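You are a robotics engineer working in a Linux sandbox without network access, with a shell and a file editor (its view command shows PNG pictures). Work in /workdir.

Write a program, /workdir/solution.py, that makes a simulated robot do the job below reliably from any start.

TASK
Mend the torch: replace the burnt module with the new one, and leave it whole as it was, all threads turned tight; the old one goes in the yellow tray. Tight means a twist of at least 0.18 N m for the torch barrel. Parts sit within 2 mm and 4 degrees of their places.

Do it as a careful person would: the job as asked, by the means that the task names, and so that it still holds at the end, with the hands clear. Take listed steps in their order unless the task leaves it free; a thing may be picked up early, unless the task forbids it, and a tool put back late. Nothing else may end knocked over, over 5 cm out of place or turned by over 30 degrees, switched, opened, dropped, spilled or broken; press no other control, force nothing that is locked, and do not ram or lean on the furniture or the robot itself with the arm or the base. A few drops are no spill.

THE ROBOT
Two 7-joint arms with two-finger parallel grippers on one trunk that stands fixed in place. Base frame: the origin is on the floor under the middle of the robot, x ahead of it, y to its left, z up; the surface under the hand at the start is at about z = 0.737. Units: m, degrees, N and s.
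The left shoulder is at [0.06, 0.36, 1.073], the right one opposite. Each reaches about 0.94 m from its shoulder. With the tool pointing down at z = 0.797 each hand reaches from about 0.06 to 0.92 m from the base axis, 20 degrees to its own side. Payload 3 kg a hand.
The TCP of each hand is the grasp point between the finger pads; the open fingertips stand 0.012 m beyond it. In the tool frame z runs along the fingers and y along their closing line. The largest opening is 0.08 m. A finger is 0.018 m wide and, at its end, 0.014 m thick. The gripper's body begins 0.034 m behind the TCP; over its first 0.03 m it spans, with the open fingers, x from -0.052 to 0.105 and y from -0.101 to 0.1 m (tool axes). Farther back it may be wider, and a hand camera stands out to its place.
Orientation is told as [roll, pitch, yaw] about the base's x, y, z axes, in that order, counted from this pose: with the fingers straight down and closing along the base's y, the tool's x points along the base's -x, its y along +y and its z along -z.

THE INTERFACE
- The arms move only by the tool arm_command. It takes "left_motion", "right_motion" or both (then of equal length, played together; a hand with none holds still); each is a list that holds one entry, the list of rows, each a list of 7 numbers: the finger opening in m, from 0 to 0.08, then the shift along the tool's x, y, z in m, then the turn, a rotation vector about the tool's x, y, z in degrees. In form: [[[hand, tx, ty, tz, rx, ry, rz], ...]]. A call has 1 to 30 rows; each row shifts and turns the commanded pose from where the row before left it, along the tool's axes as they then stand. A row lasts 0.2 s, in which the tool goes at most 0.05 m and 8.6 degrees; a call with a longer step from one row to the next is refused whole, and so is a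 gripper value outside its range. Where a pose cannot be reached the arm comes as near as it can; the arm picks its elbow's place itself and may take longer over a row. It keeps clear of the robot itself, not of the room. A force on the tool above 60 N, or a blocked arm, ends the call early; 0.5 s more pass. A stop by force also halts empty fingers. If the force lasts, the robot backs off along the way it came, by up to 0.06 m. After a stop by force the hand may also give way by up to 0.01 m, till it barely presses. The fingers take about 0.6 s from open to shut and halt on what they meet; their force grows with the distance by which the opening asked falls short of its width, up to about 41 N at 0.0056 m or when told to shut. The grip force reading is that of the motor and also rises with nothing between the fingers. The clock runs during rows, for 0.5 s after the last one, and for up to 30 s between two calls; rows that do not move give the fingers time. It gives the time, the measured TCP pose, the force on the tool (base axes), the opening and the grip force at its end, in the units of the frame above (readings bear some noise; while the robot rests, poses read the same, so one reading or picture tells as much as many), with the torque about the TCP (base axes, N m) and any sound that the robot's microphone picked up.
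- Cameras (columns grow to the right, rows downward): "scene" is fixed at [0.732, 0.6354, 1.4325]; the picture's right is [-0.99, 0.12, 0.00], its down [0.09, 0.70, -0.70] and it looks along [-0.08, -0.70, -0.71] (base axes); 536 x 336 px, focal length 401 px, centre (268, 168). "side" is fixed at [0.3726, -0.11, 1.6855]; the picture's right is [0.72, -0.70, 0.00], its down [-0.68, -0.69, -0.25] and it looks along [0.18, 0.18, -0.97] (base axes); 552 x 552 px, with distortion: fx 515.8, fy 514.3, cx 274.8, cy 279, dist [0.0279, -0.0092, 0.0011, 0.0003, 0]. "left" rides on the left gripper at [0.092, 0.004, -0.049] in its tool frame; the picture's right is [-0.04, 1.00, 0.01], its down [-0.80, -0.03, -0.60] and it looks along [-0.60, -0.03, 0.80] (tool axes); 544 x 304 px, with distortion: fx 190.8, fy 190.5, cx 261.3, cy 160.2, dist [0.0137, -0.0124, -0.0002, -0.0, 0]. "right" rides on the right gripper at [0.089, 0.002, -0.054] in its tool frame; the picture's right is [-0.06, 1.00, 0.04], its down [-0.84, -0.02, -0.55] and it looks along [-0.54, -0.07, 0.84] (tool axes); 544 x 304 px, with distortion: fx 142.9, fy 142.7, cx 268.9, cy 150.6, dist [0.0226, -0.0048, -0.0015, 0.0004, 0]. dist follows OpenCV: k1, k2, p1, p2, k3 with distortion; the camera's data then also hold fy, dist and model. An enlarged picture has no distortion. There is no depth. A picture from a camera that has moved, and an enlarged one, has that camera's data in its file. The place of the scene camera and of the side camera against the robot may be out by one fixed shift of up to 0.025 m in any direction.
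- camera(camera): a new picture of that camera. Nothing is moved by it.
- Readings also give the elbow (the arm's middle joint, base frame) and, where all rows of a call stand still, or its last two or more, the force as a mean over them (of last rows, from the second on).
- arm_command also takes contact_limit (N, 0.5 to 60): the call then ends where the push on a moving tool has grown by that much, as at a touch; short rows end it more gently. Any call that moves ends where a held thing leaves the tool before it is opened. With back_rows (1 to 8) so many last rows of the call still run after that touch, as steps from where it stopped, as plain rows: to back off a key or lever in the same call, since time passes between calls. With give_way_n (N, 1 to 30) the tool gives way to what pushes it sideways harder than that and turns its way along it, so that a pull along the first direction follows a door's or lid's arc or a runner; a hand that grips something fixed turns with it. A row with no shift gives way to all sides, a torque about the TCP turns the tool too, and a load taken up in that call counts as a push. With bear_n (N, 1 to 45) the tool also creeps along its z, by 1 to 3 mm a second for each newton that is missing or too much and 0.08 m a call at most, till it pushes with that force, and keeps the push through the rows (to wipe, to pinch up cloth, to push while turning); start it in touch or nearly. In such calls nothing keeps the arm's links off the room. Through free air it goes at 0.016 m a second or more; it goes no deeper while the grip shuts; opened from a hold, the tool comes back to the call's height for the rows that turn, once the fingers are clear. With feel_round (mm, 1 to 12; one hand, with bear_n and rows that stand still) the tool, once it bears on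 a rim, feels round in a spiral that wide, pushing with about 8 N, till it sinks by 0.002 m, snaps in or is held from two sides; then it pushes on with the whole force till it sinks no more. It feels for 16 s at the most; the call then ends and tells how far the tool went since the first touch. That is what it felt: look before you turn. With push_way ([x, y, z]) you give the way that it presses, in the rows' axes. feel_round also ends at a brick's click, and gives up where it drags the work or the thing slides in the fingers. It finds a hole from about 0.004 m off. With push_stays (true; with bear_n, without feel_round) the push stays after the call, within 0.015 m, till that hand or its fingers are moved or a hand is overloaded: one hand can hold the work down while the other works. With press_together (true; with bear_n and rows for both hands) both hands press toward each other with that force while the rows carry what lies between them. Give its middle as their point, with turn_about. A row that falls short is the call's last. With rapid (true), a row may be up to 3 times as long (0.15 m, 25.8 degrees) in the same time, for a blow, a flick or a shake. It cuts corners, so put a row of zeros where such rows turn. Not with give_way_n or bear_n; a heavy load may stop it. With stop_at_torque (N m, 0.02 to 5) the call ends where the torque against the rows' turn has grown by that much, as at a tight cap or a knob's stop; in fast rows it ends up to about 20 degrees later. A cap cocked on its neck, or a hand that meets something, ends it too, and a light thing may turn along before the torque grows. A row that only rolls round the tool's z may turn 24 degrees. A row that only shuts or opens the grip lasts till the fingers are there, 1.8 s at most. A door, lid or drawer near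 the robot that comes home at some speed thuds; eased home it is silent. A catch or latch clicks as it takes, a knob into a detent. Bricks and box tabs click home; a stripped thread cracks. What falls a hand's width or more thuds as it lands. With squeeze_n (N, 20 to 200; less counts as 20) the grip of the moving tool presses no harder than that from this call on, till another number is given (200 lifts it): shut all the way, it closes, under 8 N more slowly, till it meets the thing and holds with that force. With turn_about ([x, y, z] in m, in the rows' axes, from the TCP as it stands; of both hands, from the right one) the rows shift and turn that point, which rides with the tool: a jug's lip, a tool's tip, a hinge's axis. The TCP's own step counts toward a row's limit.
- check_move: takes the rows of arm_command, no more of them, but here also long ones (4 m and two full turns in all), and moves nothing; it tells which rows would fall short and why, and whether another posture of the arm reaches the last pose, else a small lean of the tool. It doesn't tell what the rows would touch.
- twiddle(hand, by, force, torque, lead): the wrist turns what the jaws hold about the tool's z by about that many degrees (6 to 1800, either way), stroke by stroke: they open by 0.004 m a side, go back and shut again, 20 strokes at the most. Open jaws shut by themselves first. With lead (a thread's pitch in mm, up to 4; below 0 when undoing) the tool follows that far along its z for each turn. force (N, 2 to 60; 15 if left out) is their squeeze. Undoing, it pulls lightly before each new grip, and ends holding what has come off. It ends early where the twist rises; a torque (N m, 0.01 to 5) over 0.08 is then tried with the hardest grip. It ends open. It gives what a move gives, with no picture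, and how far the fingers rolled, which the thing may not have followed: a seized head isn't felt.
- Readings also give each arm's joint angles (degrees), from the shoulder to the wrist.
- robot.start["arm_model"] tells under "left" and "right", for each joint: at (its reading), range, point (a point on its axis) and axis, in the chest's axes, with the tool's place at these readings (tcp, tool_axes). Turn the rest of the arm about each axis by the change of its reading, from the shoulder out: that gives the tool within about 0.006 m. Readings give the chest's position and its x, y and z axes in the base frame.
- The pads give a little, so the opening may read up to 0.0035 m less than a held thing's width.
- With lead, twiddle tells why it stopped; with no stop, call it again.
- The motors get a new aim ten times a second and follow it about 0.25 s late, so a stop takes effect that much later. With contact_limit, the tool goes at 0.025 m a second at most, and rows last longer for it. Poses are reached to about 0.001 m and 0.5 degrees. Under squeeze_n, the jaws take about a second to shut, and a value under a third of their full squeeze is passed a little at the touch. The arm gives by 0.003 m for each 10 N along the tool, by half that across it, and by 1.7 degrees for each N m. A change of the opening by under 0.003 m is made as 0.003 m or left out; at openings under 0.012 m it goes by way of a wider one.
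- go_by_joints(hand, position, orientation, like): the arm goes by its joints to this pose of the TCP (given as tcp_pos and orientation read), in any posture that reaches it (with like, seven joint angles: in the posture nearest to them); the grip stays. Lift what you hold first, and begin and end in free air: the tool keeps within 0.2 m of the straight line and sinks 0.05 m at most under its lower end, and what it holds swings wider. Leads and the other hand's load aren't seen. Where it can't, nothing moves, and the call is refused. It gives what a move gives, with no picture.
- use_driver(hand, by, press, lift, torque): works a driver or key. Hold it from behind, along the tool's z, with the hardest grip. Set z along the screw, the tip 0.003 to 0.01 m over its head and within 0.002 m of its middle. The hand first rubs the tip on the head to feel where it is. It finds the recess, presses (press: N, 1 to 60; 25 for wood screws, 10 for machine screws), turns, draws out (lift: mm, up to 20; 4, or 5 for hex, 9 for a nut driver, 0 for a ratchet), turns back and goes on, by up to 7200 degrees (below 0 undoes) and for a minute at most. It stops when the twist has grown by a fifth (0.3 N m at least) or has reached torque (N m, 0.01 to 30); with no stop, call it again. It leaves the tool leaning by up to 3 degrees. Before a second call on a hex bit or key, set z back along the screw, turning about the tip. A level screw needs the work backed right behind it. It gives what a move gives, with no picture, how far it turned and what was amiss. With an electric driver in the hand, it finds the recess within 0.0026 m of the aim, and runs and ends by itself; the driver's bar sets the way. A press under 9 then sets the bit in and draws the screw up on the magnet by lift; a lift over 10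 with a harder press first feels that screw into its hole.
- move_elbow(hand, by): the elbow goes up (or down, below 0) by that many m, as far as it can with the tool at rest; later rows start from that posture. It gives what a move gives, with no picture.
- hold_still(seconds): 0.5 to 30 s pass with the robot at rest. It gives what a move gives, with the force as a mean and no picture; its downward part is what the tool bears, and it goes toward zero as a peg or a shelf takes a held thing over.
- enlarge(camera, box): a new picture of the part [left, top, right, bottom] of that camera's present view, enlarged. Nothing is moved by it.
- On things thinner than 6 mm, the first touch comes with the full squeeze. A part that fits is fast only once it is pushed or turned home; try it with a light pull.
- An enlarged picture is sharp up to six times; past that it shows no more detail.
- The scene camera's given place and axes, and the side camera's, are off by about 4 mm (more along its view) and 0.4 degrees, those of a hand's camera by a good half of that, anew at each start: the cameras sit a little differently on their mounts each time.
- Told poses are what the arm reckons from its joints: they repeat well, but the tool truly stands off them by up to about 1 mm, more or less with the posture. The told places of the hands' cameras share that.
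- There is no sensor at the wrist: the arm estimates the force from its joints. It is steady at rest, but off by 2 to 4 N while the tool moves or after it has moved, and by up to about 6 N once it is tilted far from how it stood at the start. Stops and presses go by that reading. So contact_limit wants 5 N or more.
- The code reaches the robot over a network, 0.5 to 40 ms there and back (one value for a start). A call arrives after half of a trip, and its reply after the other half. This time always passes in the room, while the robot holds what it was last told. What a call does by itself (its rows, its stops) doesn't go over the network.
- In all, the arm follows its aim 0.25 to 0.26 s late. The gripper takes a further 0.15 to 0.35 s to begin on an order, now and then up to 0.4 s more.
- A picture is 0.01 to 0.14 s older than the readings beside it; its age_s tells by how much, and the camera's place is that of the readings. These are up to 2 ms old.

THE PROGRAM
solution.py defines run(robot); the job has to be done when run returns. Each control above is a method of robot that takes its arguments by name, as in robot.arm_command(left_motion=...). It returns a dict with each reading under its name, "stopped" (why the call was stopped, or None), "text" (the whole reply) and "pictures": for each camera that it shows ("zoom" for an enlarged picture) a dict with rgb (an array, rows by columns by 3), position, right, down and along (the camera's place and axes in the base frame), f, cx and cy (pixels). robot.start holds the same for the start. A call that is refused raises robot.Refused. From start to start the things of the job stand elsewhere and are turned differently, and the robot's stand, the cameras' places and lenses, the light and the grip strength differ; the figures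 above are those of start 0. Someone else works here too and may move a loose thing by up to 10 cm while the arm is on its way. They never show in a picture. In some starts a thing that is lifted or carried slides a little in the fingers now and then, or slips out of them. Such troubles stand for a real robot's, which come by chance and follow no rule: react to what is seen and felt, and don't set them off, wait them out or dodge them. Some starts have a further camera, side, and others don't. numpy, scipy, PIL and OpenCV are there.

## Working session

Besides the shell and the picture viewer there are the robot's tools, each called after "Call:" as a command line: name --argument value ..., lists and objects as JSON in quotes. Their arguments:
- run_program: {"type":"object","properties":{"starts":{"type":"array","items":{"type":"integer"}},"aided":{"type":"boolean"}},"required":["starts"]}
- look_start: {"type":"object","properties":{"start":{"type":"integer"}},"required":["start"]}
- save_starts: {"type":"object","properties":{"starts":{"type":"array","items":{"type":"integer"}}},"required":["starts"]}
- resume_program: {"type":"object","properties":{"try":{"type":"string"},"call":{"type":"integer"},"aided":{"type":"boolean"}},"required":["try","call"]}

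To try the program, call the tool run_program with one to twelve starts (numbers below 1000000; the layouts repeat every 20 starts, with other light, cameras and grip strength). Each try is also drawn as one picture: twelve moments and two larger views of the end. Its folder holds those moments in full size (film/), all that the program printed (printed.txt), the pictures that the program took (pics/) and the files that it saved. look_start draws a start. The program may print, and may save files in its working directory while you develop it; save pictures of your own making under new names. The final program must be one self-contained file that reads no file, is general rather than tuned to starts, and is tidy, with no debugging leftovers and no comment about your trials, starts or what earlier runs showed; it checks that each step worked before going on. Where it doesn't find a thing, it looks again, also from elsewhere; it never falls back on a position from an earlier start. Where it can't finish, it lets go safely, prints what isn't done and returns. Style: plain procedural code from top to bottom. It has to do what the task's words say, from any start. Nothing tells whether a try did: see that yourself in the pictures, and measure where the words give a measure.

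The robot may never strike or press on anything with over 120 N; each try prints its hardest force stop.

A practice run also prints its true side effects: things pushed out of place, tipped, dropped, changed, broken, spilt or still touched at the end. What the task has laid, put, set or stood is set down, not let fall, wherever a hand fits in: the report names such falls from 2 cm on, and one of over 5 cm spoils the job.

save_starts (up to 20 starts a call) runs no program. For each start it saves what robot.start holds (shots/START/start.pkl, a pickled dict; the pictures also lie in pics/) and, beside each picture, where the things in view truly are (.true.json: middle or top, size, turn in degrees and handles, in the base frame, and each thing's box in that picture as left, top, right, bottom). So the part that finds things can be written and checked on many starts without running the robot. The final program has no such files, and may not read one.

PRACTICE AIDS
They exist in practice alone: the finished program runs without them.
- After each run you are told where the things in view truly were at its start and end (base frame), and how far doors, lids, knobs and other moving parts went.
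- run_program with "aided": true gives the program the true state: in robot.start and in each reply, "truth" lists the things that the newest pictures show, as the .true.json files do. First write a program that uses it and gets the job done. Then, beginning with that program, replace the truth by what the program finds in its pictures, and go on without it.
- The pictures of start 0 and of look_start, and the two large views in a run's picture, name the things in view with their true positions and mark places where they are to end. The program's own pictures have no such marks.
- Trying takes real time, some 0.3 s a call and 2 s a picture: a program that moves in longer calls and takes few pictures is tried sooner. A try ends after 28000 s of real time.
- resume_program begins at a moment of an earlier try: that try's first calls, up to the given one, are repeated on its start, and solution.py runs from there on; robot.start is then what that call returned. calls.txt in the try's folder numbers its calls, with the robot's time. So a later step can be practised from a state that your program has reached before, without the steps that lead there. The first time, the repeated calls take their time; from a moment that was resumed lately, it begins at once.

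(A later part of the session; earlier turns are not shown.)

```bash
cd /workdir; cat dev/final.py | sed -n 1,420p
```

```text
"""Mends the torch with the left arm, guided by the camera on that hand.

Lengths are in m and angles in degrees unless stated. A pose is [x, y, z, roll, pitch, yaw].
A step that goes wrong raises RuntimeError; run() then looks round and goes on from what it finds.
"""
import cv2
import numpy as np
from scipy import ndimage
from scipy.optimize import least_squares
from scipy.spatial.transform import Rotation

UP = np.array([0.0, 0.0, 1.0])
RISE = np.array([0.0, 0.0, 1.0, 0.0, 0.0, 0.0])
ROUGH_TABLE = 0.737
WORK_YAW = -20
YAWS = np.arange(-160, 21, 20)
PITCH_RANGE = (-20, 50)
TWIST = 0.35
SURE = 0.5

CELL = 0.005
CORNER = np.array([0.1, -0.5])
GRID = CORNER + CELL * np.stack(np.meshgrid(np.arange(170), np.arange(220), indexing="ij"), -1)
LEVELS = CELL * np.arange(56)

# The parts are solids of revolution, given in mm from their middles, before scaling.
# "home" is the middle's height over the seat's floor, "hold" that of the TCP over the middle.
# A ring is (radius, height, where it shows, what it shows): it shows on the side "s", from
# the top "t" or from the foot "f", as an edge or as a colour.
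# A wall is (radius, lower height, upper height), a dome (radius, height).
SHAPES = {
    "barrel": dict(radius=28.0, foot=-30.7, top=30.7, home=28.6, hold=15, walls=[(28.0, -29, 29)], rings=[
        (28.0, -30.7, "sf", "edge"), (24.0, -30.7, "f", "edge"), (28.0, 21.3, "s", "edge"),
        (28.0, 29.65, "s", "edge"), (27.0, 30.7, "st", "edge"), (17.95, 30.7, "t", "edge"),
        (28.0, -20, "s", "dark"), (28.0, 5, "s", "dark"), (26.0, -30.7, "f", "dark"),
        (28.0, 25, "s", "copper"), (22.5, 30.7, "t", "copper")]),
    "lens": dict(radius=21.0, foot=-9.3, top=9.0, home=51.0, hold=9, walls=[(21.1, -2, 2)], rings=[
        (21.0, -3.8, "sf", "edge"), (21.1, 3.8, "st", "edge"), (17.5, -3.8, "tf", "edge"),
        (17.5, -8.6, "tf", "edge"), (21.0, 0, "s", "green")]),
    "optics": dict(radius=21.0, foot=-14.2, top=26.0, home=33.0, hold=2, walls=[(21.1, -13, 20)], rings=[
        (21.0, -14.2, "sf", "edge"), (21.0, 14.2, "s", "edge"), (21.1, 21.8, "st", "edge"),
        (21.0, -7, "s", "grey"), (21.0, 7, "s", "grey"), (21.0, 18, "s", "green")]),
    "reflector": dict(radius=21.0, foot=-14.2, top=14.2, home=33.0, hold=5, walls=[(21.1, -13, 13)], rings=[
        (21.0, -14.2, "sf", "edge"), (21.0, 14.2, "st", "edge"), (18.0, 14.2, "t", "edge"),
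        (16.0, -14.2, "f", "edge"), (21.0, -7, "s", "grey"), (21.0, 7, "s", "grey")]),
    "new module": dict(radius=14.5, foot=-14.1, top=14.0, home=14.1, hold=9, walls=[(14.6, -12, 8)], rings=[
        (14.5, -13.2, "sf", "edge"), (14.55, 8.8, "s", "edge"), (13.5, 9.85, "st", "edge"),
        (11.55, 10.0, "t", "edge"), (8.0, 10.0, "t", "plain"), (1.2, 12.0, "t", "yellow"),
        (14.5, 4.7, "s", "edge"), (2.0, -14.1, "f", "pale")], dome=(4.1, 9.7)),
    "burnt module": dict(radius=14.5, foot=-14.1, top=14.0, home=14.1, hold=9, walls=[(14.6, -12, 8)], rings=[
        (14.5, -13.2, "sf", "edge"), (14.5, 4.7, "s", "edge"), (14.55, 8.8, "st", "edge"),
        (14.5, -8, "s", "dark"), (14.5, 3, "s", "dark"), (9.0, 9.9, "t", "dark"), (9.0, -14.1, "f", "dark")]),
    "seat": dict(radius=23.0, foot=0.0, top=7.6, home=0.0, walls=[], rings=[
        (3.0, 0.15, "t", "edge"), (15.25, 6.15, "t", "edge"), (22.3, 7.6, "t", "edge"),
        (1.0, 0.15, "t", "yellow"), (19.0, 7.6, "t", "dark")]),
}
COLOURS = ["dark", "copper", "green", "grey", "pale", "plain", "yellow"]

# What is known of the robot and the room, and the last seen pose of each part that is not held.
# "optics" stands for the reflector with the lens sitting on it.
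W = {}
PARTS = {}


# ---------------------------------------------------------------- fitting parts to pictures

def unit(v):
    return v / (np.linalg.norm(v, axis=-1, keepdims=True) + 1e-12)


def turn(vector):
    return cv2.Rodrigues(np.asarray(vector, float))[0]


def frame(view, error=None):
    """The camera's place and its axes as rows, with the mount's error taken out."""
    error = W["mount_error"] if error is None else error
    axes = np.array([view["right"], view["down"], view["along"]])
    return view["position"] + error[:3] @ axes, turn(error[3:]) @ axes


def project(view, points, error=None):
    eye, axes = frame(view, error)
    d = (points - eye) @ axes.T
    return d[..., :2] / np.maximum(d[..., 2:], 0.01) * view["f"] + [view["cx"], view["cy"]]


def outline(kind, axis, sight, scale, gap):
    """Points of a part that show from the end of `sight`, about `gap` mm apart.

    Gives their offsets from the part's middle, the edge's way at each, and what each shows."""
    shape = SHAPES[kind]
    sight = sight * 1000 / scale
    height = sight @ axis
    e1 = unit(sight - height * axis + 1e-6)
    e2 = np.cross(axis, e1)
    out, far = sight @ e1, np.linalg.norm(sight)
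    points, ways, shows = [], [], []
    for r, h, where, what in shape["rings"]:
        a = np.linspace(0, 2 * np.pi, max(6, int(6.3 * r / gap / (1 if what == "edge" else 2))), endpoint=False)
        end = ("t" in where and height - h > 0.15 * far) or ("f" in where and h - height > 0.15 * far)
        a = a[end | (("s" in where) & (out * np.cos(a) - r > 0.12 * far))][:, None]
        points.append(r * (np.cos(a) * e1 + np.sin(a) * e2) + h * axis)
        ways.append(np.cos(a) * e2 - np.sin(a) * e1)
        shows += [what] * len(a)
    for r, low, high in shape["walls"]:
        if out > 1.3 * r:
            h = np.linspace(low, high, 1 + int((high - low) * out / far / gap))[:, None]
            for sign in (-1, 1):
                points.append(r * (r / out * e1 + sign * np.sqrt(1 - (r / out) ** 2) * e2) + h * axis)
                ways.append(np.tile(axis, (len(h), 1)))
                shows += ["edge"] * len(h)
    if "dome" in shape and height > shape["top"]:
        r, h = shape["dome"]
        e3 = np.cross(unit(sight - h * axis), e2)
        a = np.linspace(0.15, np.pi - 0.15, 7)[:, None]
        points.append(r * (np.cos(a) * e2 + np.sin(a) * e3) + h * axis)
        ways.append(np.cos(a) * e3 - np.sin(a) * e2)
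        shows += ["edge"] * len(a)
    return np.vstack(points) * scale / 1000, np.vstack(ways), np.array(shows)


def nearest_edges(view, uv, along, reach):
    """For each point, the offset in pixels across its edge to the best edge in the picture, and its strength."""
    if "smooth" not in view:
        view["smooth"] = cv2.GaussianBlur(np.sqrt(view["rgb"].astype(np.float32) + 20) * 24, (0, 0), 0.8)
    across = along[:, ::-1] * [1, -1]
    steps = np.arange(-np.ceil(reach) - 2, np.ceil(reach) + 2.1, 0.5)
    grid = (uv[:, None] + steps[:, None] * across[:, None]).astype(np.float32)
    line = sum(cv2.remap(view["smooth"], grid + np.float32(k * along[:, None]), None, cv2.INTER_LINEAR,
                         borderMode=cv2.BORDER_REPLICATE) for k in (-3, -1.5, 0, 1.5, 3)) / 5
    slope = np.linalg.norm(line[:, 2:] - line[:, :-2], axis=2)
    before, here, after = slope[:, :-2], slope[:, 1:-1], slope[:, 2:]
    steps = steps[2:-2]
    merit = here / (here + 20) * np.exp(-0.5 * (steps / reach) ** 2) * ((here >= before) & (here > after))
    at = (np.arange(len(uv)), merit.argmax(1))
    shift = 0.25 * (after[at] - before[at]) / np.maximum(2 * here[at] - before[at] - after[at], 1e-6)
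    inside = np.all((uv > 3) & (uv < np.array(view["rgb"].shape[1::-1]) - 4), axis=1)
    return across, steps[at[1]] + np.clip(shift, -0.25, 0.25), here[at] * (merit[at] > 0), inside


def refine(kind, views, centre, axis, loose):
    """Fits a part's edges to the pictures. `loose` tells how far its x, y, z (m) and lean (rad) may be off.

    The unknowns are its shift, its two leans, and how far the camera aims to a side."""
    sigma = np.array([*loose, loose[3], 0.001])
    e1 = unit(np.cross(axis, [0.36, 0.48, 0.8]))
    leans = np.array([e1, np.cross(axis, e1)])
    x = np.zeros(6)
    for reach in (1.5, 1.5, 1.0, 1.0, 0.7, 0.5, 0.4):
        middle, up = centre + x[:3], turn(x[3:5] @ leans) @ axis
        found = []
        for view in views:
            sight = frame(view)[0] - middle
            px = view["f"] / np.linalg.norm(sight) / 1000
            offsets, ways, shows = outline(kind, up, sight, W["scale"], 1.5)
            offsets, ways = offsets[shows == "edge"], ways[shows == "edge"]
            uv = project(view, middle + offsets)
            moves = [(project(view, middle + offsets + 1e-5 * way) - uv) / 1e-5
                     for way in (ways, *np.eye(3), *np.cross(leans[:, None], offsets))]
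            moves.append(np.full(uv.shape, [view["f"], 0]))
            uv += x[5] * moves[-1]
            across, shift, strength, inside = nearest_edges(view, uv, unit(moves[0]), max(1.0, reach * px))
            slopes = np.sum(moves[1:] * across, axis=2).T / px * sigma
            found.append((slopes, -shift / px, inside * strength ** 2 / (strength ** 2 + 9), inside))
        slopes, miss, trust, inside = map(np.concatenate, zip(*found))
        step = np.zeros(6)
        for _ in range(4):
            weight = 4 * trust / (1 + ((miss + slopes @ step) / (0.6 * reach)) ** 2) ** 2
            step = -np.linalg.solve(slopes.T * weight @ slopes + np.eye(6), slopes.T * weight @ miss + x / sigma)
        x += step * sigma
    agree = np.exp(-0.5 * ((miss + slopes @ step) / (0.7 * reach)) ** 2)
    middle, up = centre + x[:3], turn(x[3:5] @ leans) @ axis
    colours = np.mean([likeness(kind, view, middle[None], up, 0.001)[1] for view in views])
    return dict(kind=kind, centre=middle, axis=up, support=colours * np.mean(trust * agree) / max(inside.mean(), 0.5))


def ramp(value, low, high):
    return np.clip((value - low) / (high - low), 0, 1)


def colour_maps(rgb):
    r, g, b = np.moveaxis(rgb.astype(np.float32) + 1, -1, 0)
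    bright = np.maximum(np.maximum(r, g), b)
    rich = 1 - np.minimum(np.minimum(r, g), b) / bright
    return dict(dark=ramp(bright, 150, 95),
                copper=np.maximum(ramp(b / r, 0.8, 0.62) * ramp(g / r, 1.1, 0.98), ramp(r, 225, 245)),
                green=ramp(r / g, 0.88, 0.68) * ramp(b / g, 1.03, 0.9),
                grey=ramp(rich, 0.35, 0.2) * ramp(bright, 45, 70),
                pale=ramp(rich, 0.4, 0.25) * ramp(bright, 55, 85),
                plain=ramp(rich, 0.6, 0.45),
                yellow=ramp(b / g, 0.7, 0.45) * ramp(g / r, 0.55, 0.68) * ramp(g / r, 1.2, 1.08) * ramp(g - b, 20, 40))


def evidence(view, shrink):
    """Maps of the shrunk picture: eight of its edges, by their direction, then those of COLOURS."""
    if shrink not in view:
        rgb = cv2.resize(view["rgb"], None, fx=1 / shrink, fy=1 / shrink, interpolation=cv2.INTER_AREA)
        tone = cv2.GaussianBlur(np.sqrt(rgb.astype(np.float32) + 20) * 24, (0, 0), 0.6)
        du, dv = cv2.Scharr(tone, -1, 1, 0) / 32, cv2.Scharr(tone, -1, 0, 1) / 32
        total = np.sum(du ** 2 + dv ** 2, axis=2)
        maps = []
        for a in np.arange(8) * np.pi / 8:
            along = np.sum((du * float(np.cos(a)) + dv * float(np.sin(a))) ** 2, axis=2)
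            edge = np.maximum(total - 6 * along, 0)
            edge = edge / (edge + 25)
            maps.append(0.7 * cv2.dilate(edge, None) + 0.3 * edge)
        colours = colour_maps(rgb)
        view[shrink] = np.pad(np.array(maps + [colours[name] for name in COLOURS]), ((0, 0), (1, 1), (1, 1)))
    return view[shrink]


def likeness(kind, view, centres, axis, step):
    """How well the picture's edges and its colours agree with the part at these nearby centres, from 0 to 1."""
    eye, axes = frame(view)
    middle = centres.mean(0)
    px = view["f"] / np.linalg.norm(eye - middle)
    shrink = max(1, round(px * step * 0.8) / 2)
    maps = evidence(view, shrink)
    offsets, ways, shows = outline(kind, axis, eye - middle, W["scale"], SHAPES[kind]["radius"] / 5)
    along = project(view, middle + offsets + 1e-4 * ways) - project(view, middle + offsets)
    layer = np.rint(np.arctan2(along[:, 1], along[:, 0]) * 8 / np.pi).astype(int) % 8
    for k, name in enumerate(COLOURS):
        layer[shows == name] = 8 + k
    x, y, z = np.float32(axes @ (centres - eye).T)[:, :, None] + np.float32(axes @ offsets.T)[:, None]
    zoom = view["f"] / shrink / np.maximum(z, 0.01)
    u = np.clip(x * zoom + (view["cx"] + 0.5) / shrink + 1, 0, maps.shape[2] - 1).astype(int)
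    v = np.clip(y * zoom + (view["cy"] + 0.5) / shrink + 1, 0, maps.shape[1] - 1).astype(int)
    value, inside = maps[layer, v, u], (u % (maps.shape[2] - 1) > 0) & (v % (maps.shape[1] - 1) > 0)
    colours = np.ones(len(centres))
    for k in np.unique(layer[layer >= 8]):
        colours *= 0.3 + 0.7 * ramp(np.where(inside, value, 0.6)[:, layer == k].mean(1), 0, 0.6)
    return value[:, layer < 8].mean(1) / np.maximum(inside[:, layer < 8].mean(1), 0.5), colours


def sweep(kind, views, centres, axes, step, count, spacing=0.02):
    """The `count` most likely, well parted poses among all pairs of these centres and axes."""
    if not len(centres):
        return []
    tiles = np.unique(np.floor((centres - centres.min(0)) / 0.05), axis=0, return_inverse=True)[1].ravel()
    scores = np.zeros((len(views), len(centres), len(axes)), np.float32)
    for tile in range(tiles.max() + 1):
        members = np.flatnonzero(tiles == tile)
        for k, view in enumerate(views):
            uv = project(view, centres[members])
            if np.any(np.all((uv > 0) & (uv < view["rgb"].shape[1::-1]), axis=1)):
                for j, axis in enumerate(axes):
                    scores[k, members, j] = np.multiply(*likeness(kind, view, centres[members], axis, step))
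    score = np.sort(scores, axis=0)[-3:].mean(0)
    poses = []
    while len(poses) < count and score.max() > 0:
        i, j = np.unravel_index(score.argmax(), score.shape)
        poses.append((centres[i], axes[j], score[i, j]))
        near = np.linalg.norm(centres - centres[i], axis=1) < spacing
        score[np.ix_(near, np.array(axes) @ axes[j] > 0.95)] = 0
    return poses


def lattice(centre, spans, step):
    steps = [np.arange(-int(span / step), int(span / step) + 1) * step for span in spans]
    return centre + np.stack(np.meshgrid(*steps, indexing="ij"), -1).reshape(-1, 3)


def measure(kind, views, centres, axes, loose, step=0.0015):
    """The part's best fitting pose in close pictures, with its support from 0 to 1."""
    fits = [dict(kind=kind, centre=centres.mean(0), axis=axes[0], support=0.0)]
    for centre, axis, _ in sweep(kind, views, centres, axes, step, 5 + len(axes) // 10, 2.5 * step):
        fits.append(refine(kind, views, centre, axis, loose))
    return max(fits, key=lambda fit: fit["support"])


def better(fit, rival, margin):
    return rival if rival["support"] > fit["support"] + margin else fit


def calibrate(sightings):
    """Finds the parts' scale and the error of the camera's mount from looks at the standing barrel.

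    A sighting is a view with the barrel's unscaled place and its axis in the camera's axes."""
    def misses(x):
        rows = [x[4:7] / 0.0025, x[7:] / 0.003, [(x[3] - 1) / 0.06]]
        for view, place, axis in sightings:
            eye, axes = frame(view, x[4:])
            far = np.linalg.norm(place)
            miss = axes @ (x[:3] - eye) - x[3] * place
            depth = miss @ place / far
            rows += [(miss - depth * place / far) / 0.0004, [depth / (0.0004 + 0.01 * far ** 2)],
                     (axis @ axes)[:2] / (0.04 * far)]
        return np.concatenate(rows)

    view, place, _ = sightings[0]
    eye, axes = frame(view)
    x = least_squares(misses, [*(eye + place @ axes), 1, *np.zeros(6)], loss="soft_l1", x_scale=0.01).x
    W.update(scale=x[3], mount_error=x[4:])
    return x[:3]


def sighting(view, fit):
    eye, axes = frame(view)
    return view, axes @ (fit["centre"] - eye) / W["scale"], axes @ fit["axis"]


def size(kind, what):
    return SHAPES[kind][what] * W["scale"] / 1000


def extent(part, way):
    """How far the part reaches from its middle along this way."""
    kind, along = part["kind"], np.clip(part["axis"] @ way, -1, 1)
    return size(kind, "radius") * np.sqrt(1 - along ** 2) + max(size(kind, "top") * along, size(kind, "foot") * along)


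def at_home(kind):
    return dict(kind=kind, centre=W["seat"] + size(kind, "home") * UP, axis=UP)


# ---------------------------------------------------------------- mapping the table

def apart(points, place):
    """The level distance between points and a place."""
    return np.linalg.norm(points[..., :2] - place[:2], axis=-1)


def sample(view, image, height):
    """The image's values over the grid, on a level plane this high above the table."""
    points = np.dstack([GRID, np.full(GRID.shape[:2], W["table"] + height)])
    return cv2.remap(np.float32(image), np.float32(project(view, points)), None, cv2.INTER_NEAREST, borderValue=np.nan)


def bare_table(view):
    """The pixels in broad patches that are smooth and of the table's colour."""
    tone = np.log(cv2.GaussianBlur(np.float32(view["rgb"]), (0, 0), 0.8) + 10)
    light = tone.mean(2)
    detail = np.abs(light - cv2.GaussianBlur(light, (0, 0), 2.0))
    traits = [light, tone[..., 0] - tone[..., 1], tone[..., 2] - tone[..., 1], detail]
    around = np.all(np.abs(GRID - W["seat"][:2] + [0.05, 0]) < [0.1, 0.25], axis=2)
    usual = [np.nanmedian(sample(view, trait, 0)[around]) for trait in traits]
    bare = ((np.abs(traits[0] - usual[0] + 0.15) < 0.45) & (np.abs(traits[1] - usual[1]) < 0.1)
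            & (np.abs(traits[2] - usual[2] + 0.03) < 0.15) & (detail < 0.008 + 3.5 * usual[3]))
    labels, _ = ndimage.label(~bare, np.ones((3, 3)))
    bare = np.uint8(bare | (np.bincount(labels.ravel())[labels] < 8))
    bare = cv2.morphologyEx(bare, cv2.MORPH_OPEN, cv2.getStructuringElement(cv2.MORPH_ELLIPSE, (15, 15)))
    return cv2.erode(bare, np.ones((5, 5), np.uint8))


def carve(views):
    """How high things may stand on each cell: space is free where a view sees bare table through it.

    Above free space only that counts which hides bare table, as the rim or the lid of a glass does."""
    masks = [bare_table(view) for view in views]
    seen = np.array([sample(view, mask, 0) for view, mask in zip(views, masks)])
    labels, _ = ndimage.label(np.sum(seen == 1, axis=0) > 0.5 * np.sum(seen == 0, axis=0))
    areas = np.bincount(labels.ravel())[labels] * (labels > 0)
    W["bare"] = areas > 0.15 * areas.max()
    if not W["bare"].any():
        raise RuntimeError("the table was not made out")
    corners = np.float32([[0, 0], [0, 1], [1, 0], [1, 1]]) * 0.05 + W["seat"][:2]
    for k, view in enumerate(views):
        uv = project(view, np.c_[corners, np.full(4, W["table"])])
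        warp = cv2.getPerspectiveTransform(np.float32((corners - CORNER)[:, ::-1] / CELL), np.float32(uv))
        maybe_bare, surely_bare = (cv2.warpPerspective(change(np.uint8(W["bare"]), None), warp, masks[k].shape[::-1])
                                   for change in (cv2.dilate, cv2.erode))
        masks[k] = np.where(masks[k], maybe_bare, -1.0 * surely_bare)
    taken = ~W["bare"]
    heights = np.zeros(GRID.shape[:2])
    for level in LEVELS:
        seen = np.array([sample(view, mask, level) for view, mask in zip(views, masks)])
        taken = ~np.any(seen == 1, axis=0) & (taken | (np.any(seen == -1, axis=0) & (level < 0.14)))
        heights[taken] = level + CELL
    top = cv2.fillConvexPoly(np.zeros(heights.shape), cv2.convexHull(cv2.findNonZero(np.uint8(W["bare"]))), 1)
    heights[(top.cumsum(0) == 0) & top.any(0)] = 0
    return heights


def beyond_rim(offsets, yaw):
    """How far points at these offsets from the tray's middle lie outside its rim."""
    turned = offsets @ turn(np.radians(yaw) * UP)[:2, :2]
    return np.max(np.abs(turned) - [0.04, 0.055], axis=-1)


def find_tray(views, cells=True):
    """The middle and the yaw of the best yellow oblong on these cells, or None.

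    Its rim counts most, since its floor may gleam. The torch's block may be yellow too."""
    seen = np.array([sample(view, 2 * colour_maps(view["rgb"])["yellow"] - 1, 0.012) for view in views])
    yellow = np.nansum(seen, axis=0) / np.maximum(np.isfinite(seen).sum(0), 1) * (apart(GRID, W["seat"]) > 0.072)
    fits = []
    for yaw in range(-120, 60, 6):
        beyond = beyond_rim(GRID[:41, :41] - GRID[20, 20], yaw)
        inside = ramp(beyond, 0, -0.008) * np.where(beyond > -0.01, 1, 0.1)
        outside = ramp(beyond, 0, 0.008) * (beyond < 0.02)
        score = cells * cv2.filter2D(yellow, -1, (inside / inside.sum() - outside / outside.sum()) / 2)
        fits.append((score.max(), yaw, score.argmax()))
    score, yaw, cell = max(fits)
    return dict(centre=GRID.reshape(-1, 2)[cell], yaw=yaw, support=score) if score > 0.42 else None


def ground(skip=None):
    """The heights over the table of all that stands on it."""
    beyond = beyond_rim(GRID - W["tray"]["centre"], W["tray"]["yaw"])
    layers = [W["heights"], 0.055 * (apart(GRID, W["seat"]) < 0.04), 0.024 * (np.abs(beyond) < 0.004)]
    for kind, part in PARTS.items():
        if kind != skip:
            radius = max(size(kind, "radius"), extent(part, unit(part["axis"] * [1, 1, 0])))
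            layers.append((part["centre"][2] + extent(part, UP) - W["table"]) * (apart(GRID, part["centre"]) < radius))
    return np.max(layers, axis=0)


def look_up(table, points):
    """The values of a map, of the grid or of the space above it, at these points."""
    cells = (points - [*CORNER, W["table"]])[..., :table.ndim] / CELL
    return ndimage.map_coordinates(table, np.moveaxis(cells, -1, 0), order=1, mode="nearest")


# ---------------------------------------------------------------- moving

def tool_axes(poses):
    return Rotation.from_euler("xyz", poses[..., 3:], degrees=True).as_matrix() * [-1, 1, -1]
```

```bash
cd /workdir; cat dev/final.py | sed -n 420,820p
```

```text
def pose(hand="left"):
    """The hand's pose, its yaw counted on as the wrist has turned."""
    roll, pitch, yaw = W["reading"][hand + "_orientation"]
    least = W["reading"][hand + "_joint angles"][-1] - 225
    return np.array([*W["reading"][hand + "_tcp_pos"], roll, pitch, least + (yaw - least) % 360])


def rows_through(goals, step, swing=8, hand="left"):
    rows, here = [], pose(hand)
    for goal in goals:
        roll, pitch, yaw = np.abs(goal - here)[3:]
        count = 1 + int(max(np.linalg.norm((goal - here)[:3]) / step, np.hypot(roll + yaw, pitch) / swing))
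        axes = tool_axes(np.linspace(here, goal, count + 1))
        for before, after in zip(axes, axes[1:]):
            turning = np.degrees(Rotation.from_matrix(before.T @ after).as_rotvec())
            rows.append([W["opening"], *((goal - here)[:3] @ before / count), *turning])
        here = np.array(goal)
    return np.array(rows).tolist()


def command(rows, hand="left", **options):
    """Runs rows, and tells whether they ended at a touch that was asked for."""
    W["reading"] = W["robot"].arm_command(**{hand + "_motion": [rows]}, **options)
    stop = W["reading"]["stopped"]
    if stop and "asked" not in stop and "it sank" not in stop:
        raise RuntimeError(stop)
    return bool(stop)


def move(goals, step=0.03, hand="left", **options):
    """Goes straight from pose to pose, and tells whether a touch ended that."""
    rows = rows_through(goals, step, hand=hand)
    if any(command(rows[k:k + 30], hand, **options) for k in range(0, len(rows), 30)):
        return True
    if np.linalg.norm((pose(hand) - goals[-1])[:3]) > 0.01:
        raise RuntimeError("the arm fell short of its goal")
    return False


def settle(goal):
    for _ in range(3):
        if np.linalg.norm((pose() - goal) / [0.0004, 0.0004, 0.001, 1, 1, 3]) > 1:
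            move([goal], 0.003)


def grip(opening, **options):
    W["opening"] = float(min(opening, 0.08))
    command([[W["opening"], 0, 0, 0, 0, 0, 0]], **options)


def rise(height, hand="left"):
    """Takes the hand straight up to this height over the table, if it is lower."""
    move([pose(hand) + max(0, W["table"] + height - pose(hand)[2]) * RISE], hand=hand)


def park_right_arm():
    rise(0.34, "right")
    move([[0.38, -0.75, W["table"] + 0.4, 0, 0, -20]], 0.04, "right")


def lift_elbow():
    """Brings the elbow back up if it has swung out to a side."""
    aside = unit(np.cross(pose()[:3] - W["shoulder"], UP))
    if abs((W["reading"]["left_elbow"] - W["shoulder"]) @ aside) > 0.12:
        W["reading"] = W["robot"].move_elbow(hand="left", by=0.3)


def reachable(goal):
    return "every row is in reach" in W["robot"].check_move(left_motion=[rows_through([goal], 0.2, 60)])["text"]


def hand_points(poses, opening):
    """Points under the pieces of the hand, as poses by pieces by points.

    A piece spans from one (x, z) to another, and from one y to another on both sides. The first two are
    the camera's line of sight, then come fingers, body, wrist, camera and what is held."""
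    pieces = [((0.05, -0.02), (0.065, -0.02), 0, 0.008), ((0.03, -0.003), (0.045, -0.003), 0, 0.012),
              ((-0.009, 0.012), (0.009, 0.012), opening / 2, opening / 2 + 0.014),
              ((-0.01, -0.015), (0.01, -0.015), opening / 2, opening / 2 + 0.027),
              ((-0.025, -0.034), (0.025, -0.034), 0, 0.103), ((-0.056, -0.044), (-0.056, -0.2), 0, 0.03),
              ((0.07, -0.04), (0.115, -0.04), 0, 0.02)]
    points = [[(x, side * y, z) for x, z in np.linspace(a, b, 5) for y in np.linspace(y0, y1, 6) for side in (-1, 1)]
              for a, b, y0, y1 in pieces]
    if W["held"]:
        depth = W["held"]["centre"][2] + extent(W["held"], UP)
        radius = size(W["held"]["kind"], "radius")
        points.append([(radius * np.cos(a), radius * np.sin(a), depth) for a in np.radians(range(0, 360, 6))])
    return poses[:, None, None, :3] + np.einsum("nij,gpj->ngpi", tool_axes(poses), points)


def best_pose(poses, merits, kind):
    """The pose in reach that best joins its merit with room for the hand, opened for this part."""
    taken = LEVELS + CELL / 2 < ground(kind)[..., None]
    room = CELL * (ndimage.distance_transform_edt(~taken) - ndimage.distance_transform_edt(taken))
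    gaps = look_up(room, hand_points(poses, 2 * size(kind, "radius") + 0.02)).min(2)
    crowding = np.logaddexp(0, (0.005 - gaps) / 0.007)
    for k in np.argsort(0.3 * np.minimum(crowding[:, :2], 1).sum(1) + 2 * crowding[:, 2:].sum(1) - merits)[:60]:
        if reachable(poses[k]) and reachable(poses[k] + 0.1 * RISE):
            return poses[k]
    raise RuntimeError(f"no pose for the {kind} is in reach")


def travel(goal):
    """Goes over all that stands in the way, and ends as low over the goal as is clear."""
    here = pose()
    path = np.linspace(here, goal, 2 + int(max(apart(here, goal) / 0.02, np.abs(goal - here)[3:].max() / 7)))
    tops = W["table"] + np.maximum(ndimage.maximum_filter(ground(), 5), 0.01 if W["held"] else 0.07)
    points = hand_points(path, max(W["opening"], W["reading"]["left_grip_width"]))
    least = path[:, 2] + np.max(look_up(tops, points) + 0.015 - points[..., 2], axis=(1, 2))
    least[[0, -1]] = np.maximum(least, path[:, 2])[[0, -1]]
    arch = np.minimum(np.maximum.accumulate(least), np.maximum.accumulate(least[::-1])[::-1])
    path[:, 2] = ndimage.maximum_filter1d(arch, 3) if W["held"] else arch.max()
    if path[0, 2] > here[2] + 0.002:
        move(path[:1], 0.008 if W["held"] else 0.03)
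    move([*path[1:], path[-1] + (least[-1] - path[-1, 2]) * RISE])
    lift_elbow()


# ---------------------------------------------------------------- looking

def picture(target=None, radius=0.05):
    """An undistorted picture of the space round a target or, with none, of all ahead of the fingers."""
    camera, here = W["camera"], pose()
    if target is None:
        middle, half = [camera["cx"], camera["cy"] - 0.2 * camera["f"]], 0.5 * camera["f"]
    else:
        local = (target - here[:3]) @ tool_axes(here)
        middle, half = project(camera, local), radius * camera["f"] / np.linalg.norm(local - camera["position"])
    whole = np.array(camera["rgb"].shape[1::-1])
    half = whole * np.clip(half / whole[1], 1 / 12, 1 / 2)
    middle = np.clip(middle, half, whole - half)
    box = [int(round(edge)) for edge in (*(middle - half), *(middle + half))]
    return dict(W["robot"].enlarge(camera="left", box=box)["pictures"]["zoom"])


def overlook(x, y, height, pitch, yaw):
    """Takes the hand high over this place, or as near to it as the arm goes."""
    goal = np.array([x, y, W["table"] + height, 0, pitch, yaw])
    for _ in range(12):
        if reachable(goal):
            move([goal], 0.045)
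            return lift_elbow()
        goal[:2] += 0.03 * unit(np.array([0.45, 0.25]) - goal[:2])


def glance(part):
    """Finds a part's place near the given one from where the hand is."""
    view = picture(part["centre"], size(part["kind"], "radius") + 0.03)
    centres = lattice(part["centre"], [0.012, 0.012, 0.002], 0.0015)
    return measure(part["kind"], [view], centres, [part["axis"]], [0.01, 0.01, 0.001, 0.02])


def examine(part):
    """Finds a part's pose near the given one from three sides."""
    kind, views = part["kind"], []
    for yaw in (-145, -60, 25)[::1 if pose()[5] < -60 else -1]:
        overhead = np.array([*part["centre"], 0, 0, yaw]) + 0.07 * RISE
        while apart(overhead, W["shoulder"]) > 0.75:
            overhead[:2] += 0.01 * unit(W["shoulder"][:2] - overhead[:2])
        travel(overhead)
        views.append(picture(part["centre"], size(kind, "radius") + 0.03))
    loose = [0.01, 0.01, 0.01, 0.002 if kind == "seat" else 0.2]
    fit = measure(kind, views, lattice(part["centre"], [0.016, 0.016, 0.01], 0.002), [part["axis"]], loose, 0.002)
    if kind == "seat":
        return fit
    if fit["support"] < 1.2 * SURE:
        heights, step = np.linspace(1, -1, 300), size(kind, "radius") / 7
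        around = np.sqrt(1 - heights ** 2) * np.exp(2.4j * np.arange(300))
        centres = lattice(part["centre"], [0.018, 0.018, 0.016], step)
        fit = better(fit, measure(kind, views, centres, np.c_[around.real, around.imag, heights], loose, step), 0.03)
    flipped = measure(kind, views, lattice(fit["centre"], [0.006] * 3, 0.0015), [-fit["axis"]], loose)
    return better(fit, flipped, 0.03 * fit["axis"][2])


def find_torch():
    """Searches the table for the standing barrel, and gives its middle and a sighting of it."""
    rise(0.34)
    views = []
    for stands in ([(0.66, 0.24), (0.5, 0.12), (0.5, -0.1), (0.62, 0.0)], [(0.4, -0.25), (0.35, 0.05), (0.45, 0.4)]):
        for x, y in stands:
            overlook(x, y, 0.34, 20, -5)
            views.append(picture())
        centres = lattice(np.array([0.55, 0.05, W["table"] + 0.075]), [0.3, 0.45, 0.022], 0.005)
        for centre, _, _ in sweep("barrel", views, centres, [UP], 0.005, 3):
            overlook(centre[0] - 0.06, centre[1], 0.3, 0, 0)
            view = picture(centre, 0.06)
            fit = measure("barrel", [view], lattice(centre, [0.016] * 3, 0.002), [UP], [0.03, 0.03, 0.03, 0.02], 0.002)
            if fit["support"] > SURE:
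                return centre, sighting(view, fit)
    raise RuntimeError("the torch was not found")


def gauge_torch():
    """Looks at the barrel from far and near, which gives the scale, the camera's error and the heights."""
    centre, first = find_torch()
    sightings = [first]
    for dx, dy, dz, pitch, yaw in ((-0.06, -0.1, 0.22, 0, 45), (0, 0.12, 0.22, 0, -80), (0, 0, 0.1, 25, -20),
                                   (0, 0, 0.07, 0, 35), (0, 0, 0.07, 0, -45), (0, 0, 0.07, 0, -125)):
        overlook(centre[0] + dx, centre[1] + dy, centre[2] + dz - W["table"], pitch, yaw)
        view = picture(centre + 0.005 * UP, 0.052)
        fit = measure("barrel", [view], lattice(centre, [0.012] * 3, 0.002), [UP], [0.03, 0.03, 0.03, 0.02], 0.002)
        if fit["support"] > SURE:
            sightings.append(sighting(view, fit))
            centre = calibrate(sightings)
    if len(sightings) < 5:
        raise RuntimeError("the torch could not be measured")
    W["seat"] = centre - size("barrel", "home") * UP
    W["table"] = W["seat"][2] - 0.0065 - 0.039 * W["scale"]
    PARTS.update({kind: at_home(kind) for kind in ("barrel", "optics", "burnt module")})


def buried(centres):
    """Whether a part with its middle here would be inside the case or its block."""
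    return (apart(centres, W["seat"]) < 0.03) & (centres[..., 2] < W["seat"][2] + 0.008)


def likely_poses(kind, views):
    """Yields poses that the views suggest for a part: standing ones first, then fallen, then perched.

    A small thing that is alone on the table needs only a faint likeness."""
    step = 0.004 if kind == "barrel" else 0.0025
    places = lattice(np.array([*W["seat"][:2], W["table"]]) - [0.05, 0.07, 0], [0.22, 0.42, 0], step)
    places = places[look_up(np.float32(W["bare"]), places) < 0.5]
    for other in PARTS.values():
        places = places[apart(places, other["centre"]) > size(other["kind"], "radius")]
    standing = [places - size(kind, "foot") * UP,
                lattice(at_home(kind)["centre"] + 0.015 * UP, [0.005, 0.005, 0.02], step)]
    if kind == "lens":
        standing.append(places + 0.035 * UP)
    lying = [turn(a * UP)[0] for a in np.radians(range(0, 360, 24))]
    perched = lattice(W["seat"] + 0.02 * UP, [0.065, 0.075, 0.045], 0.004)
    labels, _ = ndimage.label(~W["bare"])
    alone = standing[0][look_up(np.float32(np.bincount(labels.ravel())[labels] < 200), places) > 0.5]
    for centres, axes, least in ((np.vstack(standing), [UP], 0.3), (alone, [UP], 0.15),
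                                 (places + size(kind, "radius") * UP, [*lying, -UP], 0.3),
                                 (perched, [UP, *lying, -UP], 0.3)):
        for centre, axis, score in sweep(kind, views, centres[~buried(centres)], axes, step, 4):
            if score > least:
                yield dict(kind=kind, centre=centre, axis=axis)


def locate(kind, guesses):
    """Examines poses that a part may have till it is found, and tells whether it was.

    Optics that lean do not count as one part, since the lens may sit cocked on the reflector."""
    tried = []
    for guess in guesses:
        if all(np.linalg.norm(guess["centre"] - centre) > 0.015 for centre in tried):
            tried.append(guess["centre"])
            fit = examine(guess)
            if fit["support"] > SURE and not buried(fit["centre"]) and (kind != "optics" or fit["axis"][2] > 0.996):
                PARTS[kind] = fit
                return True
    return False


def on_axis(part):
    return apart(part["centre"], W["seat"]) < 0.008 and part["axis"][2] > 0.98


def survey():
    """Maps the table and finds the tray. Gives the views that were taken for it."""
    rise(0.31)
    views = []
    for dx, dy, pitch, yaw in ((0.03, 0.02, 5, -130), (0.03, 0.24, 5, -115), (-0.14, 0.26, 10, -70),
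                               (-0.16, 0.08, 15, -5), (-0.12, -0.06, 5, -90), (-0.16, -0.2, 15, -10),
                               (-0.1, -0.32, 10, 40), (0.04, -0.16, 20, 50), (0.04, 0.04, 15, 55)):
        overlook(W["seat"][0] + dx, W["seat"][1] + dy, 0.31, pitch, yaw)
        views.append(picture())
    W["tray"] = find_tray(views)
    if not W["tray"]:
        raise RuntimeError("the tray was not found")
    heights, from_torch = carve(views), apart(GRID, W["seat"])
    heights[beyond_rim(GRID - W["tray"]["centre"], W["tray"]["yaw"]) < 0.02] = 0
    W["heights"] = np.where(from_torch < 0.14, np.minimum(heights, 0.12), heights)
    return views


def look_round():
    """Finds every part that is not fitted under another, and gives the first that is missing, or None."""
    views, before = survey(), dict(PARTS)
    W["fitted"].update({kind: part for kind, part in before.items() if on_axis(part)})
    PARTS.clear()
    for kind, part in before.items():
        if not on_axis(part):
            locate(kind, [part])
    for kind in ("barrel", "optics", "lens", "reflector", "new module", "burnt module"):
        rivals = {"optics": {"lens", "reflector"}, "lens": {"optics"}, "reflector": {"optics"}}.get(kind, set())
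        if PARTS.keys() & {kind, *rivals}:
            continue
        if kind in W["fitted"] and any(on_axis(part) for part in PARTS.values()):
            PARTS[kind] = W["fitted"][kind]
        elif not locate(kind, likely_poses(kind, views)) and kind != "optics":
            return kind
    W["fitted"].clear()
    return None


def trim_map():
    """Takes out of the map what the torch and the found parts hid from view."""
    from_torch = apart(GRID, W["seat"])
    W["heights"] = np.minimum(W["heights"], np.where(from_torch < 0.14, np.maximum(0.022, 1.5 * from_torch - 0.1), 1))
    for kind, part in PARTS.items():
        W["heights"][(apart(GRID, part["centre"]) < size(kind, "radius") + 0.025) & (from_torch > 0.075)] = 0


# ---------------------------------------------------------------- handling parts

def lean(axis):
    """The pitch at which the hand holds upright a part that has this axis in the tool's axes."""
    return np.degrees(np.arctan2(axis[..., 0], -axis[..., 2]))


def grip_pose(part):
    """The pose in which to take a part: across its axis, and so that it can be set down as upright as may be."""
    kind, axis = part["kind"], part["axis"]
    if abs(axis[2]) > 0.985:
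        yaws = np.arange(-195, 36, 5)
    else:
        yaws = np.degrees(np.arctan2(axis[1], axis[0])) % 180 + np.array([-360, -180, 0])
    level = axis[2] > 0.985 or (kind == "lens" and axis[2] < -0.9)
    poses = np.array([[*part["centre"], 0, pitch, yaw] for yaw in yaws[(yaws > -215) & (yaws < 70)]
                      for pitch in ([0] if level else [-20, 0, 25, 50])])
    axes = tool_axes(poses)
    hold = np.minimum(SHAPES[kind]["hold"] / 1000, 0.004 + 0.012 * (axes[:, :, 2] @ axis) ** 8)
    poses[:, :3] -= hold[:, None] * axes[:, :, 2]
    poses[:, 2] = np.maximum(poses[:, 2], W["table"] + 0.0155)
    leans = lean(axis @ axes)
    merits = -np.abs(leans - np.clip(leans, *PITCH_RANGE)) / 40 - np.abs(poses[:, 4]) / 100
    for failed in W["failed_grips"]:
        merits -= np.exp(-np.sum(((poses - failed) / [0.02, 0.02, 0.02, 40, 40, 40]) ** 2, axis=1))
    return best_pose(poses, merits - np.abs(poses[:, 5] - WORK_YAW) / 1000, kind)


def reach_for(kind, goal):
    """Brings the open fingers round a part, checking from above that it is still there.

    A last look from close by corrects the pose, unless something hides the part."""
    W["opening"] = min(0.08, 2 * size(kind, "radius") + 0.022)
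    offset = goal - [*PARTS[kind]["centre"], 0, 0, 0]
    travel(goal)
    fit = glance(PARTS[kind])
    if fit["support"] < 0.6 * SURE:
        raise RuntimeError(f"the {kind} is not where it was")
    goal = offset + [*fit["centre"], 0, 0, 0]
    move([goal + (pose()[2] - goal[2]) * RISE, goal], 0.005, contact_limit=8)
    if np.linalg.norm((pose() - goal)[:3]) > 0.004:
        raise RuntimeError(f"the fingers did not get round the {kind}")
    close = glance(fit)
    PARTS[kind] = close if close["support"] > 0.7 * fit["support"] else fit
    goal = offset + [*PARTS[kind]["centre"], 0, 0, 0]
    settle(goal)
    return goal


def in_tool(part):
    here = pose()
    return dict(part, centre=(part["centre"] - here[:3]) @ tool_axes(here), axis=part["axis"] @ tool_axes(here))


def carried(where):
    """The held part's pose with the hand at this pose."""
    axes, held = tool_axes(where), W["held"]
    return dict(held, centre=where[:3] + axes @ held["centre"], axis=axes @ held["axis"])


def shut_on(kind, hand="left"):
    grip(0, hand=hand, squeeze_n=200 if kind == "barrel" else 25)
    if abs(W["reading"][hand + "_grip_width"] + 0.001 - 2 * size(kind, "radius")) > 0.003:
        raise RuntimeError(f"the fingers did not shut on the {kind}")


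def check_hold():
    """Measures how the held part sits in the fingers, since it may have slid."""
    part, axes = carried(pose()), tool_axes(pose())
    kind = part["kind"]
    centres = part["centre"] + lattice(0.012 * UP, [0.01, 0, 0.024], 0.0015) @ axes.T
    leans = [turn(a * axes[:, 1]) @ part["axis"] for a in np.radians(range(-24, 25, 8))]
    view = picture(part["centre"], size(kind, "radius") + 0.025)
    fit = refine(kind, [view], part["centre"], part["axis"], [0.002, 0.002, 0.002, 0.03])
    for ways, slack, margin in (([part["axis"]], 0.03, 0.06), (leans, 0.1, 0.15)):
        rival = measure(kind, [view], centres, ways, [0.005, 0.005, 0.005, slack])
        if rival["support"] > max(fit["support"], 0.9 * SURE) + margin:
            fit = rival
    if fit["support"] < 0.6 * SURE or W["reading"]["left_grip_width"] < 2 * size(kind, "radius") - 0.004:
        raise RuntimeError(f"the {kind} has slipped")
    W["held"] = in_tool(fit)


def pick(kind):
    """Takes a part and lifts it a little. The grip counts as failed until the part is seen in the fingers."""
    W["failed_grips"].append(grip_pose(PARTS[kind]))
    reach_for(kind, W["failed_grips"][-1])
    shut_on(kind)
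    part = PARTS.pop(kind)
    W["held"] = in_tool(part)
    move([pose() + 0.03 * RISE], 0.004)
    check_hold()
    if carried(pose())["centre"][2] < part["centre"][2] + 0.005:
        W["held"], PARTS[kind] = None, part
```

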